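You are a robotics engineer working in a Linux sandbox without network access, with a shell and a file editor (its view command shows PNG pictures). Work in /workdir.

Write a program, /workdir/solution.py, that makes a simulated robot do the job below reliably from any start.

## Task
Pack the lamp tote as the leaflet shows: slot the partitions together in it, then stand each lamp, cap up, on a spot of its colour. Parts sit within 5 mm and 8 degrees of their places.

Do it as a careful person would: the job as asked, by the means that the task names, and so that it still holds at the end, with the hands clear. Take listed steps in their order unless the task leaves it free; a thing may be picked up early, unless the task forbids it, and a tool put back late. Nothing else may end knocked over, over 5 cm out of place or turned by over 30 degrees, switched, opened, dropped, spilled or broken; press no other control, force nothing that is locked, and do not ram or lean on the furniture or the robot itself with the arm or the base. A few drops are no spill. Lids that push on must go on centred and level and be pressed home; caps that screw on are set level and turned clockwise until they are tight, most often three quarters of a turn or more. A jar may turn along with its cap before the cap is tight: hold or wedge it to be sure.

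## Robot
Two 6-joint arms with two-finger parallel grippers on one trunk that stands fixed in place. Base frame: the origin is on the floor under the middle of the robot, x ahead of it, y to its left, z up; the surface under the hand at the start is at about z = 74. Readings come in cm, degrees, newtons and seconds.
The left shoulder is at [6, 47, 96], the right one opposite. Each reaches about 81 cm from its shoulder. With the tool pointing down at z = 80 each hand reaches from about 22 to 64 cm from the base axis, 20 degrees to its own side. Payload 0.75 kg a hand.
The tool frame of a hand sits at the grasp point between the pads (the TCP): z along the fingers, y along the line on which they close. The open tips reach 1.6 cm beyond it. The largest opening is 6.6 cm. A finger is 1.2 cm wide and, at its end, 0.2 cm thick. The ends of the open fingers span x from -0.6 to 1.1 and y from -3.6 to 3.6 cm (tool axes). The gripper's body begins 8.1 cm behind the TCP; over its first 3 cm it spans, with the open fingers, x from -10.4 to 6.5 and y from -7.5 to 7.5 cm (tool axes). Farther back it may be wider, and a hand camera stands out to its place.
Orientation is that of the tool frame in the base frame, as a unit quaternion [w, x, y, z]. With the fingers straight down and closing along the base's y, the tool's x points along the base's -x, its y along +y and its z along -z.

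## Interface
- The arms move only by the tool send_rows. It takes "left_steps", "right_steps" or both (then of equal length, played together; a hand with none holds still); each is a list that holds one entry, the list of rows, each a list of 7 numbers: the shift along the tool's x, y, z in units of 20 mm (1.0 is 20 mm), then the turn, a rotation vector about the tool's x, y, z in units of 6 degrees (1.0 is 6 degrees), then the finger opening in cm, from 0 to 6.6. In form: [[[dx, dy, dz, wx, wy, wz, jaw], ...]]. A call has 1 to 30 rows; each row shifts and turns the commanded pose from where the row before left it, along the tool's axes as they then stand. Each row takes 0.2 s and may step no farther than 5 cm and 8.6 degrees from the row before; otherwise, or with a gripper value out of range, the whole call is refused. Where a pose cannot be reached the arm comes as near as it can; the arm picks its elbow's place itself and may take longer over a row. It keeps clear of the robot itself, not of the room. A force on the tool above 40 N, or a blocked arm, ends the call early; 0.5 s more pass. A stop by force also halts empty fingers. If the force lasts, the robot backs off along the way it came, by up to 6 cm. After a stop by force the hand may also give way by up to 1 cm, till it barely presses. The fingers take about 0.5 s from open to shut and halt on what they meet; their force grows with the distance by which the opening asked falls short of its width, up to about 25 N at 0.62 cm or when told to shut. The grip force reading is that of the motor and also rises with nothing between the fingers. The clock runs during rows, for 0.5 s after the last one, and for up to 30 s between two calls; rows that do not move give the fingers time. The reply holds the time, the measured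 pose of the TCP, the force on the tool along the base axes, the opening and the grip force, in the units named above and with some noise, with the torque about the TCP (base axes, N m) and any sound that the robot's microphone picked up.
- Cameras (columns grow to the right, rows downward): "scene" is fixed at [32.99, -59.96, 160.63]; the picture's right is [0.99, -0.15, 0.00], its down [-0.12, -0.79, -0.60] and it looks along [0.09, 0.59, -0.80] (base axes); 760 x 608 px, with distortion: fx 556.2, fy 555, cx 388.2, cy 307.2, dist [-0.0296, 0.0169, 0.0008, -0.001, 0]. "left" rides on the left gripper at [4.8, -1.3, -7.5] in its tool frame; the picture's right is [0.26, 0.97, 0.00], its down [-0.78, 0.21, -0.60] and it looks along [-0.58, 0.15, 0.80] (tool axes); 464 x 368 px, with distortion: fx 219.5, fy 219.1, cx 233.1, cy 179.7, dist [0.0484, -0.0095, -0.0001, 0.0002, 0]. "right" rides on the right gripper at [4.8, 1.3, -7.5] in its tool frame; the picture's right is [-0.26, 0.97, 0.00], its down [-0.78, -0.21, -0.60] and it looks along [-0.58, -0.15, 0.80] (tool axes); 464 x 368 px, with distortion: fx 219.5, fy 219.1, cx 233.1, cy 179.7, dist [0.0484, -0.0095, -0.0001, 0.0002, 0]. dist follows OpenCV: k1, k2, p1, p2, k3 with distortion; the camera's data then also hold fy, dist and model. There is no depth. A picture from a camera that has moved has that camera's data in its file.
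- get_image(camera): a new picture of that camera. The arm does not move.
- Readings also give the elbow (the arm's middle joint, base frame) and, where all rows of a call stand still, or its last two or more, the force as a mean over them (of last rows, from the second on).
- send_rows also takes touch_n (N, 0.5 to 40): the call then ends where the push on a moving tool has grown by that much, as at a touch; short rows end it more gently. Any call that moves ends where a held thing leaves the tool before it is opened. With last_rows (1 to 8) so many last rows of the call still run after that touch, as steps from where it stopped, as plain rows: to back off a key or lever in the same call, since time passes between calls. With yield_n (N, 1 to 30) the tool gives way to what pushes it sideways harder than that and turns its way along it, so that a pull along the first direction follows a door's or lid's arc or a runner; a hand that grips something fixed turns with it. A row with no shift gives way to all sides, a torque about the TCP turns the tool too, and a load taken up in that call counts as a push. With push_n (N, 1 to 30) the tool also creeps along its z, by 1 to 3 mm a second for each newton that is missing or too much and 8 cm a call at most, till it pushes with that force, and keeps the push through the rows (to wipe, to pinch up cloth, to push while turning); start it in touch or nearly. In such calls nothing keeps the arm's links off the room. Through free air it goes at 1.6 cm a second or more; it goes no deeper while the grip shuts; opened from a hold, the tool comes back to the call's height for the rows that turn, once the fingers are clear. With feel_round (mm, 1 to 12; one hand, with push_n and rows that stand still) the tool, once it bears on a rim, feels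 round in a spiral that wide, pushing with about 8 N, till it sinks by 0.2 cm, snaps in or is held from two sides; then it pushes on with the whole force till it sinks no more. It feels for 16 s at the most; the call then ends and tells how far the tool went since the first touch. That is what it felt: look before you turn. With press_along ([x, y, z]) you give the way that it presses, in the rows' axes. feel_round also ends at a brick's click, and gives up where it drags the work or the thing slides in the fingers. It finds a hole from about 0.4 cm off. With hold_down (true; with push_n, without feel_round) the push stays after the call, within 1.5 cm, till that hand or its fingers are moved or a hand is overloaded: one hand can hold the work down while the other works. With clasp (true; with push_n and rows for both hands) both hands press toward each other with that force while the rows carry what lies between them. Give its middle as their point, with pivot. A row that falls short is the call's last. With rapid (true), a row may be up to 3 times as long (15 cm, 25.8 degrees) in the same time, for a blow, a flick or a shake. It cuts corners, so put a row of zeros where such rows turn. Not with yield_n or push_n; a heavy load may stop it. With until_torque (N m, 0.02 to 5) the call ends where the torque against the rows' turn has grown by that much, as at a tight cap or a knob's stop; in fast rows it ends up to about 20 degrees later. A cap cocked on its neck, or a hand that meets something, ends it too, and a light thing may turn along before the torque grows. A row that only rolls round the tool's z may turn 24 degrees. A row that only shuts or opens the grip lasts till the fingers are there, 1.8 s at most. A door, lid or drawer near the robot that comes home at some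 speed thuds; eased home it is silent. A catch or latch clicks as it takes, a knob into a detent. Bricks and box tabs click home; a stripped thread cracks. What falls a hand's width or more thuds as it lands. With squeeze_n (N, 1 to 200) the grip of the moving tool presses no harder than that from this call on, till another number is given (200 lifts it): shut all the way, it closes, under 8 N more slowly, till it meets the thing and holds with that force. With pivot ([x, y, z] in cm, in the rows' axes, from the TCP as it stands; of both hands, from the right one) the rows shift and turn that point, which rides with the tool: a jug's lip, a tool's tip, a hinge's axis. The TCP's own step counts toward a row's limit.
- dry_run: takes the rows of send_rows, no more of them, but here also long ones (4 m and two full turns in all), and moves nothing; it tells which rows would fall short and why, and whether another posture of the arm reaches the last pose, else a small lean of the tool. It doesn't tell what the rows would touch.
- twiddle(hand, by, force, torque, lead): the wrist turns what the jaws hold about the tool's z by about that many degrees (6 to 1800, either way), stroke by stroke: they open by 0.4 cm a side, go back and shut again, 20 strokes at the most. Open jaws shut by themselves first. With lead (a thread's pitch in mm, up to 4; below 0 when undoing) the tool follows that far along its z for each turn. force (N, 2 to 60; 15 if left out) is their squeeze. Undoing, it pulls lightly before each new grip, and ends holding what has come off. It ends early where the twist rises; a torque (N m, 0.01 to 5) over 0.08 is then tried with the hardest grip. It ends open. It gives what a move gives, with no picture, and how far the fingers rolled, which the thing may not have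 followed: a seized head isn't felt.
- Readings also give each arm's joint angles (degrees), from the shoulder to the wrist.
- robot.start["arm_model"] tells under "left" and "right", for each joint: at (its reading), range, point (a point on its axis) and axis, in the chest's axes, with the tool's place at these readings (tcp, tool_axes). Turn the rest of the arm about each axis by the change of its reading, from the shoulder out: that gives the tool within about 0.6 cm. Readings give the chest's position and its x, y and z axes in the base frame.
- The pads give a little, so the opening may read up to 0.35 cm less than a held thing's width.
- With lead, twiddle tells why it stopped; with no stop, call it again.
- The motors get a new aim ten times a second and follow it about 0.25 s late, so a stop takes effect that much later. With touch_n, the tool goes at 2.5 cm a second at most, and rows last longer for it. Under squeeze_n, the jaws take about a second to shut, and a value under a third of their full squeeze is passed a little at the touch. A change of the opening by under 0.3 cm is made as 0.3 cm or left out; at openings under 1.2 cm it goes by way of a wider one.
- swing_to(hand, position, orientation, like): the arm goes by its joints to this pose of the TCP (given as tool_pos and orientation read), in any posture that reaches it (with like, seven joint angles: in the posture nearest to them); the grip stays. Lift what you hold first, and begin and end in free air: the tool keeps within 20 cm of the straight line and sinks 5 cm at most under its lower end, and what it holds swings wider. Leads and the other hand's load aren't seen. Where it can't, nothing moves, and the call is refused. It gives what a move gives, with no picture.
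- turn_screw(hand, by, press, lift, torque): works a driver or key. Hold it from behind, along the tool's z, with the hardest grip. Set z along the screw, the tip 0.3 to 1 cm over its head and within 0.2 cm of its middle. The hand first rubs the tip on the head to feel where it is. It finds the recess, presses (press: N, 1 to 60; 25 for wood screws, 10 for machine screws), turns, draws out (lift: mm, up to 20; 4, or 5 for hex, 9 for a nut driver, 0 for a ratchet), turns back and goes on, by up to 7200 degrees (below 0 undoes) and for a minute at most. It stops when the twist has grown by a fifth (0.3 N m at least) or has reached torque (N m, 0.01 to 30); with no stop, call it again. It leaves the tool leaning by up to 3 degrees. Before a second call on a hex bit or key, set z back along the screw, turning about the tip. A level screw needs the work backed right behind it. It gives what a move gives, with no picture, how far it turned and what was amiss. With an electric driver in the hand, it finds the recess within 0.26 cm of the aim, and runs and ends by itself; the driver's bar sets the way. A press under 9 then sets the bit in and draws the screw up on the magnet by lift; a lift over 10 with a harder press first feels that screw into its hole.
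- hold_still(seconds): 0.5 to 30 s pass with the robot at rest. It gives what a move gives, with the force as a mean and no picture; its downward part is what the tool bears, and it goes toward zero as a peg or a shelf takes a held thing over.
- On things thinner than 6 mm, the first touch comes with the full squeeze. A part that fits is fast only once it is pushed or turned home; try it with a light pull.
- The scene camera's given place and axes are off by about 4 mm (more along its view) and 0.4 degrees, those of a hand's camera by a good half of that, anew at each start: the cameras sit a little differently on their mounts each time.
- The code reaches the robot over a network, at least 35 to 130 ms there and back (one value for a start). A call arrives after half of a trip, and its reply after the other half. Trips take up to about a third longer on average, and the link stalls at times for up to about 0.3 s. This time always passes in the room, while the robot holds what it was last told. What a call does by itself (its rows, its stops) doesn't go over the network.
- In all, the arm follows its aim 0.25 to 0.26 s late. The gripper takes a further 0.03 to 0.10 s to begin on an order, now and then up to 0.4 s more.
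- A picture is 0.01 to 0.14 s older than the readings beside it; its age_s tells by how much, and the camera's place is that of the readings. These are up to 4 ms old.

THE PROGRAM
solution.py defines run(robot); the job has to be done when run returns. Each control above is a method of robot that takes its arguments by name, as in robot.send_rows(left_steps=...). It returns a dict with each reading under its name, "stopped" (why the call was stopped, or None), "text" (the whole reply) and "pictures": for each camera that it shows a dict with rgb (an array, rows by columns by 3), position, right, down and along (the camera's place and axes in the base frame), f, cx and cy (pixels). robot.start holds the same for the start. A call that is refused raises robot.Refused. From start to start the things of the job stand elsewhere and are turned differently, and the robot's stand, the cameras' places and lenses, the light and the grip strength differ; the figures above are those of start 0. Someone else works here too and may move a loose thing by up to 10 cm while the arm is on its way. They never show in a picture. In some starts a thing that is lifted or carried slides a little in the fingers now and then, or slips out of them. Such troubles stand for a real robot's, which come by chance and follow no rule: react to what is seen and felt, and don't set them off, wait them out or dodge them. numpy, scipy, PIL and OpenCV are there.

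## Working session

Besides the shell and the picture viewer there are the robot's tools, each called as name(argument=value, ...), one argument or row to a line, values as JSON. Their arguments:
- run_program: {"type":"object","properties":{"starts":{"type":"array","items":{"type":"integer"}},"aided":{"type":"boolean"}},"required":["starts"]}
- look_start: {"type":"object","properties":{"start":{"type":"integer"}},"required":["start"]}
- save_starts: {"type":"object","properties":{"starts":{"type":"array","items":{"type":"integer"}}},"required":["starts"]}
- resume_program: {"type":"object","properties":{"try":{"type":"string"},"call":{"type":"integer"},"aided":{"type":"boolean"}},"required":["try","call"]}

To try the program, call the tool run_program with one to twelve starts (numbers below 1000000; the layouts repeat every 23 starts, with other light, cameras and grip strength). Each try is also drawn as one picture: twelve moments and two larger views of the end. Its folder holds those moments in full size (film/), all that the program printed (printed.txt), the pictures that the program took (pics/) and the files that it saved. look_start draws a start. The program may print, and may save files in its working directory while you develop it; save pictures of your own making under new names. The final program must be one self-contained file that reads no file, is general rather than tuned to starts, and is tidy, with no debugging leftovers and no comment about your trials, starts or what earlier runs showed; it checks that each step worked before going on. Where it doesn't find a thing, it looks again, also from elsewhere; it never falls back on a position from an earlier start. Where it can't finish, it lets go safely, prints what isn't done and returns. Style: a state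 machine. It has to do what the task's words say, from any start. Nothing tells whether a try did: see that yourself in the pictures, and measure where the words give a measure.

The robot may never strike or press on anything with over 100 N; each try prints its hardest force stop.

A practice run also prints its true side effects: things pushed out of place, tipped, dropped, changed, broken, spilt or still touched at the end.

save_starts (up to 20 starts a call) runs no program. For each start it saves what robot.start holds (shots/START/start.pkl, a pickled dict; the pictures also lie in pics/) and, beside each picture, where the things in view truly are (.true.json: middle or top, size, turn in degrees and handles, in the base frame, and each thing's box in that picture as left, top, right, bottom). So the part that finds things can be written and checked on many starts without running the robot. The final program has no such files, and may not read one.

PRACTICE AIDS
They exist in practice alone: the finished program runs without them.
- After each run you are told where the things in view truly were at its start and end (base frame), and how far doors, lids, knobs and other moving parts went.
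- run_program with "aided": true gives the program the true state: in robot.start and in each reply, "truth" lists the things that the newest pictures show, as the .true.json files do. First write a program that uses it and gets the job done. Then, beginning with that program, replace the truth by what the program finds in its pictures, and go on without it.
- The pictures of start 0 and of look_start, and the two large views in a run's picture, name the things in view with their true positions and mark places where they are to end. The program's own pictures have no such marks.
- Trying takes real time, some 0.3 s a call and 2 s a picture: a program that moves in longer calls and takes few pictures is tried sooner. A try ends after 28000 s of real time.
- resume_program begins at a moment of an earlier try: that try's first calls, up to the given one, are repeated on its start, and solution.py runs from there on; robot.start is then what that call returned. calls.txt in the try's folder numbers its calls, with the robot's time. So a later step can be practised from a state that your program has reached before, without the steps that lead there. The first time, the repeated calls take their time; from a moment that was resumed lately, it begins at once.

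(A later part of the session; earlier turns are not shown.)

```bash
cd /workdir; cat dev/dbg.py dev/lib.py dev/show.py dev/resume.py dev/build.py dev/plantest.py; tail -60 runs/011_start0/log.txt | cut -c1-220
```

```text
import pickle, time
np.set_printoptions(precision=2, suppress=True, linewidth=200)
_LOG = open('log.txt', 'w')
def _log(*a):
    print(*a, file=_LOG); _LOG.flush()
_S = dict(truth=None, n=0, calls=0, job=None, clock=0, pics=0)
_KEY = {'tote': 'tote', 'long': 'long partition', 'short': 'short partition'}
def _truth(shape, T):
    if not _S['truth']: return ''
    c = apply(T, [0, 0, {'tote': 2.7}.get(shape.name, getattr(shape, 'HEIGHT', 0) / 2)])
    w = shape.name.split()[0]
    ts = [t for t in _S['truth'] if (t['name'].startswith(w) or w == 'tote' and 'tote' in t['name'])]
    if not ts: return 'no truth'
    t = min(ts, key=lambda t: np.linalg.norm(c - t['centre']))
    return 'est-true %s dyaw %.1f tilt %.1f/%s' % (c - t['centre'], 0 if shape.round else wrap(2 * (flat_of(T)[2] - t['yaw'] * DEG)) / 2 / DEG, np.degrees(np.arccos(min(1, T[2, 2]))), t.get('tilt'))
class _Robot:
    def __init__(s, r): s.r = r; s.start = r.start; s.Refused = r.Refused
    def __getattr__(s, n):
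        f = getattr(s.r, n)
        def g(**k):
            o = f(**k); _S['calls'] += 1
            if o.get('truth'): _S['truth'] = o['truth']
            if 'clock' in o: _S['clock'] = o['clock']
            if o.get('stopped') or 'out of reach' in o['text']: _log('   STOPPED', n, o['stopped'], [l for l in o['text'].split('\n') if l.split(':')[0].strip() not in o])
            elif n != 'get_image':
                extra = [l for l in o['text'].split('\n') if not l.split(':')[0].strip() in o and l.strip()]
                if extra and extra != _S.get('extra'): _log('   text', extra)
                _S['extra'] = extra
            if n == 'get_image': _S['pic'] = o['pictures'][k['camera']]['rgb']; _S['pics'] += 1
            else: _S['reply'] = o
            return o
        return g
def _wrap(cls, name, after=None, before=None):
    f = getattr(cls, name)
    def g(self, *a, **k):
        if before: before(self, *a, **k)
        r = f(self, *a, **k)
        if after: after(self, r, *a, **k)
        return r
    g.__name__ = name
    setattr(cls, name, g)
_ALL = [TOTE, LEAFLET, LONG, SHORT] + HOLDERS + LAMPS
def _state(J):
    ix = lambda t: None if t is None else J.things.index(t)
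    return dict(x=J.rig.x.copy(), P=J.rig.P.copy(), mat=J.mat.copy(), reach=J.reach,
                things=[(_ALL.index(t.shape), t.T, ix(t.base), t.cov) for t in J.things],
                arms=[dict(q=a.q, width=a.width, jaw=a.jaw, load=ix(a.load), hold=a.hold) for a in J.arms])
def _snapped(J, v, *a):
    v.n = _S['n']; _S['n'] += 1
    d = {k: x for k, x in v.__dict__.items() if k not in ('rgb', '_kinds', 'blocked')}
    pickle.dump(dict(view=d, png=cv2.imencode('.jpg', np.asarray(_S['pic'])[..., :3], [1, 97, cv2.IMWRITE_JPEG_SAMPLING_FACTOR, cv2.IMWRITE_JPEG_SAMPLING_FACTOR_444])[1], blocked=cv2.imencode('.png', v.blocked)[1], state=_state(J), truth=_S['truth'], call=_S['calls']), _VIEWS); _VIEWS.flush()
_VIEWS = open('views.pkl', 'wb')
_wrap(Looker, 'snap', _snapped); _wrap(Looker, 'overview', _snapped)
_fi = Fit.__init__
def _fit(self, *a, **k):
    _fi(self, *a, **k); _S['fit'] = self
Fit.__init__ = _fit
_wrap(Rig, 'learn', before=lambda r, fn, fit: _S.update(tf=(fit.hits, fit.seen, twist_between(r.tote, fit.T) / ([DEG] * 3 + [1] * 3))))
_wrap(Looker, 'track_tote', lambda J, r, v: _log('   v%d %s tote' % (v.n, v.side), r, *(('%d/%d' % _S['tf'][:2], _S['tf'][2], 'jumps', J.tote_jumps, _truth(TOTE, J.rig.tote)) if r else ('%d/%d' % (_S['fit'].hits, _S['fit'].seen),))))
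_wrap(Looker, 'review', lambda J, r, v: _log('   v%d confirms' % v.n, [t.shape.name[:6] for t in v.confirms], 'missing', [s.name for s in J.missing()]))
_wrap(Looker, 'fit_load', before=lambda J, arm, vs: _S.update(hold=arm.hold),
      after=lambda J, r, arm, vs: _log('   v%s load' % [v.n for v in vs], r, '%d/%d' % (_S['fit'].hits, _S['fit'].seen), 'slid', twist_between(np.eye(4), pose(None, -PAD * UP) @ arm.hold @ inv(_S['hold']) @ pose(None, PAD * UP)) / ([DEG] * 3 + [1] * 3), 'w', arm.width, _truth(arm.load.shape, J.where(arm.load))))
_wrap(Arm, 'settle', before=lambda a, T, *r: _S.update(m0=(a.miss(T), _S['calls'])), after=lambda a, r, T, *x: _log('   settle %.2f -> %.2f in %d' % (_S['m0'][0], a.miss(T), _S['calls'] - _S['m0'][1])))
_wrap(Arm, 'grip', lambda a, r, *x: _log('   grip', a.side, x, 'width', a.width, 'force', _S['reply'][a.side + '_finger_force']))
_wrap(Job, 'lower', lambda J, r, arm, P: _log('   lower', r, 'off', (lambda x: np.r_[P[:3, :3].T @ x[:3] / DEG, P[:3, :3].T @ x[3:]])(twist_between(P, J.where(arm.load))), 'F', _S['reply'][arm.side + '_contact_force']))
_wrap(Job, 'recheck', lambda J, r, vs: _log('   packed', ' '.join('%s %.2f/%.1f' % (t.shape.name[:2], *min(g.error(t.T) for s in STEPS for g in s if g.shape is t.shape)) for t in J.contents(J.tote))))
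def _acc(t):
    G = t.grip; p = apply(G, PAD * UP)
    return '%s x %.1f z %.1f tilt %.0f flip %d cost %.2f' % (t.arm.side, p[0], p[2], np.degrees(np.arccos(-G[2, 2])), G[1, 1] < 0, t.cost)
def _enter(name):
    def before(J):
        _log('%s t=%.0f call=%d cpu=%.0f' % (name.upper(), _S['clock'], _S['calls'], time.process_time()), *((J.thing.shape.name, J.where(J.thing)[:3, 3], _acc(J.take), 'goal', J.goal.T[:2, 3]) if name == 'fetch' else (_acc(J.put),) if name == 'insert' else ()))
    return before
for _n in _STATES if '_STATES' in globals() else ('calibrate', 'survey', 'choose', 'fetch', 'carry', 'set_down', 'hand_over', 'insert', 'recover', 'search', 'inspect', 'finish'):
    if hasattr(Job, _n): _wrap(Job, _n, before=_enter(_n))
_print = print
def print(*a, **k):
    _print(*a, **k)
    if 'file' not in k: _print('>>>', *a, file=_LOG)
def run(robot):
    pickle.dump({k: v for k, v in robot.start.items()}, open('start.pkl', 'wb'))
    J = Job(_Robot(robot))
    try:
        J.execute()
    except Exception:
        import traceback; print(traceback.format_exc())
    print('calls', _S['calls'], 'pics', _S['pics'], 'clock', _S['clock'], 'cpu %.0f' % time.process_time())
    for t in J.things: _log(t.shape.name, J.where(t)[:3, 3], flat_of(J.where(t))[2] / DEG)

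_FOL = open('follow.pkl', 'wb')
def _fb(a, path, learn=True): _S['fb'] = (a.q.copy(), None if a.order is None else a.order.copy(), a.lean.copy(), a.trim.copy(), _S['clock'])
def _fa(a, r, path, learn=True): pickle.dump((a.side, _S['fb'], np.array(path), a.order, a.q.copy(), learn, a.load is not None, _S['clock']), _FOL); _FOL.flush()
_wrap(Arm, 'follow', _fa, _fb)
import pickle,glob,sys,json,time
sys.path.insert(0,'/workdir/dev')
from mont import mont
for _f in sorted(glob.glob('/workdir/src/*.py')): exec(compile(open(_f).read(),_f,'exec'))
np.set_printoptions(precision=3,suppress=True,linewidth=200)
def draw(view,items,s=2,boxes=(),blocked=True,gamma=0.75,im=None):
    if im is not None: blocked=False
    else: im=cv2.resize((255*np.clip(view.rgb[:,:,::-1]/255,0,1)**gamma).astype(np.uint8),None,fx=s,fy=s,interpolation=cv2.INTER_CUBIC)
    if blocked:
        cs,_=cv2.findContours(cv2.resize(view.blocked,None,fx=s,fy=s,interpolation=cv2.INTER_NEAREST),cv2.RETR_LIST,cv2.CHAIN_APPROX_NONE)
        cv2.drawContours(im,cs,-1,(255,200,0),1)
    for shape,T in items:
        p=Probe(view,shape,T,boxes,3)
        if not p.n: continue
        o,c=p.matches(1.1)
        for uv,a,b in zip(p.uv,o,c):
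            cv2.circle(im,tuple(np.rint(((uv+.5)*s-.5)*16).astype(int).tolist()),int(8*s),(255,0,255) if (b>.2 and abs(a)<1) else (0,255,255),-1,cv2.LINE_AA,4)
    return im
def loadV(d):
    out=[]
    for x in d:
        v=View.__new__(View); v.__dict__=dict(x); v.rgb=v.rgb.astype(np.float32); out.append(v)
    return out
def tp(t): return flat_pose(t['centre'][0],t['centre'][1],t['yaw']*DEG)
def rect(v,o,ex,ey,xr,yr,s=40,step=1):
    X,Y=np.meshgrid(np.arange(xr[0],xr[1],1/s),np.arange(yr[1],yr[0],-1/s))
    uv=v.project(np.array(o)+X[...,None]*ex+Y[...,None]*ey).astype(np.float32)
    im=cv2.remap((255*np.clip(v.rgb[:,:,::-1]/255,0,1)**.75).astype(np.uint8),uv,None,cv2.INTER_CUBIC)
    for x in np.arange(np.ceil(xr[0]),xr[1],step):
        for y in np.arange(np.ceil(yr[0]),yr[1],step):
            cv2.circle(im,(int(round((x-xr[0])*s)),int(round((yr[1]-y)*s))),2 if x==0 or y==0 else 1,(255,0,255) if x%5==0 or y%5==0 else (0,255,255),-1)
    return im
ALL = [TOTE, LEAFLET, LONG, SHORT] + HOLDERS + LAMPS
class Replay:
    class Refused(Exception): pass
    def __init__(s,run):
        d=glob.glob('/workdir/runs/%03d_*'%run if isinstance(run,int) else '/workdir/runs/'+run)[0]; s.dir=d
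        s.start=pickle.load(open(d+'/start.pkl','rb')); s.rec=[]; f=open(d+'/views.pkl','rb')
        while True:
            try: s.rec.append(pickle.load(f))
            except Exception: break
    def view(s,n):
        r=s.rec[n]; v=View.__new__(View); v.__dict__=dict(r['view']); v._kinds=None
        v.rgb=cv2.GaussianBlur(cv2.imdecode(r['png'],1).astype(np.float32),(0,0),.7)*v.gain.astype(np.float32); v.blocked=cv2.imdecode(r['blocked'],0); v.truth=r['truth']; return v
    def job(s,n):
        st=s.rec[n]['state']; J=Job(s); J.rig.x,J.rig.P,J.mat,J.reach=st['x'].copy(),st['P'].copy(),st['mat'].copy(),st['reach']
        J.things=[J.tote if k==0 else Thing(ALL[k],T,None,cov) for k,T,b,cov in st['things']]
        for t,(k,T,b,cov) in zip(J.things,st['things']): t.base=None if b is None else J.things[b]
        for a,d in zip(J.arms,st['arms']):
            a.q,a.width,a.jaw,a.hold=d['q'],d['width'],d['jaw'],d['hold']; a.load=None if d['load'] is None else J.things[d['load']]
        return J
    def show(s,n,sc=2,after=False):
        J=s.job(min(n+after,len(s.rec)-1)); v=s.view(n); im=draw(v,[],sc)
        for t in J.things:
            im=draw(v,[(t.shape,J.where(t))],sc,J.screens([t]),im=im)
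        cv2.putText(im,'v%d %s'%(n,v.side),(5,20),0,.7,(255,255,255),2); return im
import sys; sys.path.insert(0,'/workdir/dev')
from lib import *
r=Replay(int(sys.argv[1]) if sys.argv[1].isdigit() else sys.argv[1]); ns=sys.argv[2:]
sc=2 if len(ns)<=4 else 1.3
ims=[r.show(int(n.rstrip('+')),sc,n.endswith('+')) for n in ns]
h,w=368*sc,464*sc
mont([cv2.resize(i,(int(w),int(h))) for i in ims],'/workdir/tmp/a.png',2 if len(ns)<=4 else 3,1)
"""usage: resume.py RUN VIEW extra.py ; builds solution.py that restores the state saved at VIEW"""
import sys,base64,subprocess; sys.path.insert(0,'/workdir/dev')
from lib import *
r=Replay(int(sys.argv[1]) if sys.argv[1].isdigit() else sys.argv[1]); n=int(sys.argv[2])
st=dict(r.start); st['pictures']={k:dict(p,rgb=p['rgb'][:8,:8]) for k,p in st['pictures'].items()}; st.pop('truth',None)
blob=base64.b64encode(pickle.dumps((st,r.rec[n]['state']))).decode()
open('/workdir/tmp/res.py','w').write('''
import base64
def restore(robot):
    st0,st=pickle.loads(base64.b64decode(%r))
    pickle.dump(st0, open('start.pkl', 'wb'))
    R=_Robot(robot); R.start=st0; J=Job(R)
    J.rig.x,J.rig.P,J.mat,J.reach=st['x'].copy(),st['P'].copy(),st['mat'].copy(),st['reach']
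    J.things=[J.tote if k==0 else Thing(_ALL[k],T,None,cov) for k,T,b,cov in st['things']]
    for t,(k,T,b,cov) in zip(J.things,st['things']): t.base=None if b is None else J.things[b]
    now=R.hold_still(seconds=0.5)
    for a,d in zip(J.arms,st['arms']):
        a.take_readings(now); a.jaw,a.hold=d['jaw'],d['hold']; a.load=None if d['load'] is None else J.things[d['load']]
        if a.load is not None: J.thing=a.load
    return J
'''%blob)
subprocess.run(['python','/workdir/dev/build.py','/workdir/dev/dbg.py','/workdir/tmp/res.py']+sys.argv[3:])
print('call',r.rec[n].get('call'))
import sys,glob
s=''.join(open(f).read() for f in sorted(glob.glob('/workdir/src/*.py')))
for f in sys.argv[1:]: s+='\n\n'+open(f).read()
open('/workdir/solution.py','w').write(s.rstrip()+'\n')
compile(s,'solution.py','exec')
import sys; sys.path.insert(0,'/workdir/dev')
from lib import *
import cam0, traceback
LEAF=pickle.load(open('/workdir/tmp/leaf.pkl','rb')); LEAF[14]=flat_pose(76,-5,0)
class R:
    class Refused(Exception): pass
    def __init__(s,i): s.start=cam0.start(i)
def follow(a,path,learn=True): a.q=path[-1]; a.width=a.jaw; a.n=getattr(a,'n',0)+len(path); return True
def grip(a,jaw,sq=200): a.jaw=a.width=(jaw or (2.5 if a.J.thing.shape.round else .2))
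Arm.follow=follow; Arm.grip=grip
class V: pass
def look(J,arm):
    v=V(); v.confirms=J.things; return v
Job.look=look; Job.snap=lambda J,a:None; Job.fit_load=lambda *a:True; Job.watch=lambda *a:[]; Job.recheck=lambda *a:None
def acc(t):
    G=t.grip; p=apply(G,PAD*UP)
    return '%s%s%.0f%s'%(t.arm.side[0].upper(),'' if abs(p[0])<.01 else '(%.1f,%.1f)'%(p[0],p[2]),np.degrees(np.arccos(-G[2,2])),'f' if G[1,1]<0 else '')
def setup(i,move=None):
    J=Job(R(i)); tr=cam0.truth(i)
    for a in J.arms: a.J=J
    g=lambda n:[t for t in tr if n in t['name']]
    J.rig.put_tote(tp(g('tote')[0])); J.things.append(J.tote); J.things.append(Thing(LEAFLET,LEAF[i]))
    for h,n in zip(HOLDERS,('long','short')):
        ts=g(n); c=np.mean([t['centre'] for t in ts],0); H=Thing(h,flat_pose(c[0],c[1],ts[0]['yaw']*DEG)); J.things+=[H]+[Thing(h.plate,s,H) for s in h.seats]
    for l in LAMPS:
        ts=g(COLOURS[l.colour]+' ref')
        if len(ts)<2: print('  only',len(ts),l.name); ts=ts+[dict(centre=[30+6*l.colour,56,0],yaw=0)]*(2-len(ts))
        J.things+=[Thing(l,tp(t)) for t in ts]
    J.mat=(TABLE[:,0]>min(23,min(t['centre'][0] for t in tr)-3))&(abs(TABLE[:,1])<55)
    return J
def play(J,i):
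    st=J.choose; o=[]; t0=time.time(); worst=0; n=0
    try:
        while st is not None and st!=J.finish and n<200:
            t=time.time(); nx=st(); worst=max(worst,time.time()-t); n+=1
            if nx==J.fetch: o.append('| '+J.thing.shape.name[:2]+' '+acc(J.take)+('!' if J.reach>REACH else ''))
            if st==J.hand_over: o.append('~'+str(np.round(J.onward[2][:2,3])))
            if st==J.set_down and nx==J.choose: o.append('_'+str(np.round(J.onward[1][:2,3])))
            if st==J.insert and nx==J.choose: o.append('>'+acc(J.put)+':%.1f'%J.put.cost)
            st=nx
    except Trouble as e: o.append('TROUBLE %s %s'%(st.__name__,e))
    except Exception: traceback.print_exc()
    print(i,'%.0fs/%.0f'%(time.time()-t0,worst),' '.join(o),flush=True)
if __name__=='__main__':
    for i in map(int,sys.argv[1:]): play(setup(i),i)
   v118 left tote True 286/314 [ 0.02  0.    0.03  0.   -0.   -0.01] jumps 0 est-true [-0.2   0.48  0.  ] dyaw 1.1 tilt 0.0/0
   v118 confirms ['wide h', 'blue l', 'narrow', 'green '] missing []
CARRY t=544 call=372 cpu=47
INSERT t=544 call=372 cpu=47 right x -0.0 z 5.6 tilt 33 flip 0 cost 1.38
   v119 right tote False 40/45
>>> Trouble in insert: the tote is not seen in its place
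RECOVER t=546 call=374 cpu=47
SEARCH t=549 call=378 cpu=47
   v120 left tote True 283/323 [ 0.01  0.    0.02  0.02  0.04 -0.01] jumps 0 est-true [-0.2   0.48  0.  ] dyaw 1.1 tilt 0.0/0
   v120 confirms ['wide h', 'blue l', 'narrow', 'green '] missing []
CARRY t=551 call=380 cpu=47
INSERT t=551 call=380 cpu=47 right x -0.0 z 5.6 tilt 33 flip 0 cost 1.38
   v121 right tote False 40/45
>>> Trouble in insert: the tote is not seen in its place
RECOVER t=553 call=382 cpu=47
SEARCH t=557 call=386 cpu=47
   v122 left tote True 285/326 [ 0.02  0.01  0.02  0.01  0.01 -0.01] jumps 0 est-true [-0.2   0.48  0.  ] dyaw 1.1 tilt 0.0/0
   v122 confirms ['wide h', 'blue l', 'narrow', 'green '] missing []
CARRY t=558 call=388 cpu=48
INSERT t=558 call=388 cpu=48 right x -0.0 z 5.6 tilt 33 flip 0 cost 1.38
   v123 right tote False 42/45
>>> Trouble in insert: the tote is not seen in its place
RECOVER t=560 call=390 cpu=48
SEARCH t=564 call=394 cpu=48
   v124 left tote True 295/330 [ 0.    0.01  0.03  0.01  0.   -0.  ] jumps 0 est-true [-0.2   0.48  0.  ] dyaw 1.1 tilt 0.0/0
   v124 confirms ['wide h', 'blue l', 'narrow', 'green '] missing []
CARRY t=565 call=396 cpu=48
INSERT t=565 call=396 cpu=48 right x -0.0 z 5.6 tilt 33 flip 0 cost 1.38
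   v125 right tote False 45/47
>>> Trouble in insert: the tote is not seen in its place
RECOVER t=567 call=398 cpu=48
SEARCH t=571 call=402 cpu=48
   v126 left tote True 289/331 [-0.   -0.    0.03 -0.02 -0.03 -0.  ] jumps 0 est-true [-0.2   0.48  0.  ] dyaw 1.1 tilt 0.0/0
   v126 confirms ['wide h', 'blue l', 'narrow', 'green '] missing []
CARRY t=572 call=404 cpu=49
INSERT t=572 call=404 cpu=49 right x -0.0 z 5.6 tilt 33 flip 0 cost 1.38
   v127 right tote False 42/44
>>> Trouble in insert: the tote is not seen in its place
FINISH t=574 call=406 cpu=49
>>> Not done: red lamp, red lamp, yellow lamp, yellow lamp, green lamp, green lamp, blue lamp, blue lamp, white lamp, white lamp
>>> calls 411 pics 128 clock 591.6 cpu 49
leaflet [68.94 -7.81 74.  ] 6.354275910459366
tote [43.9   1.18 74.  ] -85.85539662407531
yellow lamp [56.59 33.09 74.  ] 0.00012144093280680671
yellow lamp [31.67 33.08 74.  ] 2.9313434994663354e-06
blue lamp [30.24 25.58 74.  ] -0.0003522325157358601
white lamp [39.37 44.46 74.  ] -0.00021127690545414408
wide holder [ 58.35 -27.47  74.05] -0.6129708324520196
short partition [44.52 -7.52 74.52] 3.554119985601817
short partition [43.68  3.89 74.54] 3.8943729159484883
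short partition [43.25  9.63 74.56] -175.90937217150176
short partition [44.15 -1.74 74.55] 2.8451817889166424
red lamp [ 31.04 -50.09  96.47] -76.85872380655559
blue lamp [ 28.51 -17.98  73.97] -0.003754029032219136
narrow holder [58.81 -0.64 74.13] 98.74095047730445
long partition [43.8   1.05 74.66] 93.93794944555215
red lamp [63.6  24.09 74.  ] 0.00022146827007559579
white lamp [30.31  9.62 74.  ] 0.00023290146579160959
green lamp [ 40.98 -22.01  74.  ] 0.0011388330514719943
green lamp [48.31 25.45 74.  ] -0.00191526319992787
```

```bash
cd /workdir; grep -n "FETCH\|INSERT\|HAND_OVER\|Trouble" runs/011_start0/log.txt | head -30 | cut -c1-200; sed -n '/red lamp \[/,+22p' runs/011_start0/log.txt | head -40 | cut -c1-200; python dev/show.py 011_start0 76 77 78 79
```

```text
30:FETCH t=125 call=51 cpu=9 long partition [59.17 -0.71 74.8 ] left x -10.2 z 3.5 tilt 20 flip 0 cost 0.48 goal [0. 0.]
38:INSERT t=140 call=58 cpu=9 left x 10.2 z 3.3 tilt 20 flip 1 cost 0.14
62:FETCH t=161 call=78 cpu=12 short partition [ 58.47 -28.93  74.8 ] right x -2.4 z 3.5 tilt 20 flip 0 cost 0.04 goal [-2.85  0.  ]
70:INSERT t=175 call=85 cpu=12 right x -2.4 z 3.4 tilt 20 flip 0 cost 0.31
89:FETCH t=207 call=108 cpu=27 short partition [ 58.28 -25.1   74.82] right x -4.8 z 3.5 tilt 30 flip 0 cost 0.70 goal [-8.55  0.  ]
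97:HAND_OVER t=236 call=118 cpu=29
105:INSERT t=260 call=131 cpu=29 left x 1.6 z 3.5 tilt 20 flip 0 cost 0.80
124:FETCH t=290 call=149 cpu=31 short partition [ 58.39 -21.26  74.83] right x -2.4 z 3.5 tilt 10 flip 0 cost 0.02 goal [2.85 0.  ]
132:INSERT t=305 call=156 cpu=31 right x -2.4 z 3.5 tilt 10 flip 0 cost 0.08
151:FETCH t=330 call=173 cpu=32 short partition [ 58.25 -33.37  74.84] right x -3.0 z 3.5 tilt 0 flip 0 cost 0.01 goal [8.55 0.  ]
159:INSERT t=346 call=185 cpu=32 right x -3.1 z 3.5 tilt 0 flip 0 cost 0.05
178:FETCH t=363 call=202 cpu=35 red lamp [ 39.62 -36.97  74.  ] right x 0.0 z 6.0 tilt 30 flip 0 cost 0.39 goal [-11.4   -2.85]
186:INSERT t=380 call=210 cpu=35 right x -0.0 z 5.6 tilt 33 flip 0 cost 1.38
188:>>> Trouble in insert: the tote is not seen in its place
194:INSERT t=406 call=220 cpu=36 right x -0.0 z 5.6 tilt 33 flip 0 cost 1.38
196:>>> Trouble in insert: the tote is not seen in its place
202:INSERT t=413 call=228 cpu=36 right x -0.0 z 5.6 tilt 33 flip 0 cost 1.38
204:>>> Trouble in insert: the tote is not seen in its place
210:INSERT t=421 call=236 cpu=37 right x -0.0 z 5.6 tilt 33 flip 0 cost 1.38
212:>>> Trouble in insert: the tote is not seen in its place
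218:INSERT t=428 call=244 cpu=37 right x -0.0 z 5.6 tilt 33 flip 0 cost 1.38
220:>>> Trouble in insert: the tote is not seen in its place
226:INSERT t=436 call=252 cpu=38 right x -0.0 z 5.6 tilt 33 flip 0 cost 1.38
228:>>> Trouble in insert: the tote is not seen in its place
234:INSERT t=443 call=260 cpu=38 right x -0.0 z 5.6 tilt 33 flip 0 cost 1.38
236:>>> Trouble in insert: the tote is not seen in its place
242:INSERT t=450 call=268 cpu=39 right x -0.0 z 5.6 tilt 33 flip 0 cost 1.39
244:>>> Trouble in insert: the tote is not seen in its place
250:INSERT t=457 call=276 cpu=40 right x -0.0 z 5.6 tilt 33 flip 0 cost 1.39
252:>>> Trouble in insert: the tote is not seen in its place
FETCH t=363 call=202 cpu=35 red lamp [ 39.62 -36.97  74.  ] right x 0.0 z 6.0 tilt 30 flip 0 cost 0.39 goal [-11.4   -2.85]
   v77 right tote False 124/158
   v77 confirms ['yellow', 'red la', 'blue l', 'red la', 'green '] missing []
   settle 0.08 -> 0.08 in 0
   settle 0.15 -> 0.15 in 0
   grip right (0, 14) width 2.85 force 12.0
   v[78] load True 61/64 slid [ 0.21  2.42 -0.09  0.06 -0.03 -0.35] w 2.85 est-true [0.3  0.39 0.34] dyaw 0.0 tilt 2.1/1
CARRY t=380 call=210 cpu=35
INSERT t=380 call=210 cpu=35 right x -0.0 z 5.6 tilt 33 flip 0 cost 1.38
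   v79 right tote False 42/45
>>> Trouble in insert: the tote is not seen in its place
RECOVER t=396 call=214 cpu=35
SEARCH t=400 call=218 cpu=35
   v80 left tote True 292/321 [ 0.02 -0.01  0.14  0.04  0.08 -0.01] jumps 0 est-true [-0.21  0.46  0.  ] dyaw 1.1 tilt 0.0/0
   v80 confirms ['wide h', 'blue l', 'narrow', 'green '] missing []
CARRY t=406 call=220 cpu=36
INSERT t=406 call=220 cpu=36 right x -0.0 z 5.6 tilt 33 flip 0 cost 1.38
   v81 right tote False 40/47
>>> Trouble in insert: the tote is not seen in its place
RECOVER t=408 call=222 cpu=36
SEARCH t=412 call=226 cpu=36
   v82 left tote True 275/304 [ 0.01  0.01  0.12  0.04  0.03 -0.01] jumps 0 est-true [-0.21  0.47  0.  ] dyaw 1.1 tilt 0.0/0
   v82 confirms ['wide h', 'blue l', 'narrow', 'green '] missing []
red lamp [ 31.04 -50.09  96.47] -76.85872380655559
blue lamp [ 28.51 -17.98  73.97] -0.003754029032219136
narrow holder [58.81 -0.64 74.13] 98.74095047730445
long partition [43.8   1.05 74.66] 93.93794944555215
red lamp [63.6  24.09 74.  ] 0.00022146827007559579
white lamp [30.31  9.62 74.  ] 0.00023290146579160959
green lamp [ 40.98 -22.01  74.  ] 0.0011388330514719943
green lamp [48.31 25.45 74.  ] -0.00191526319992787
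```

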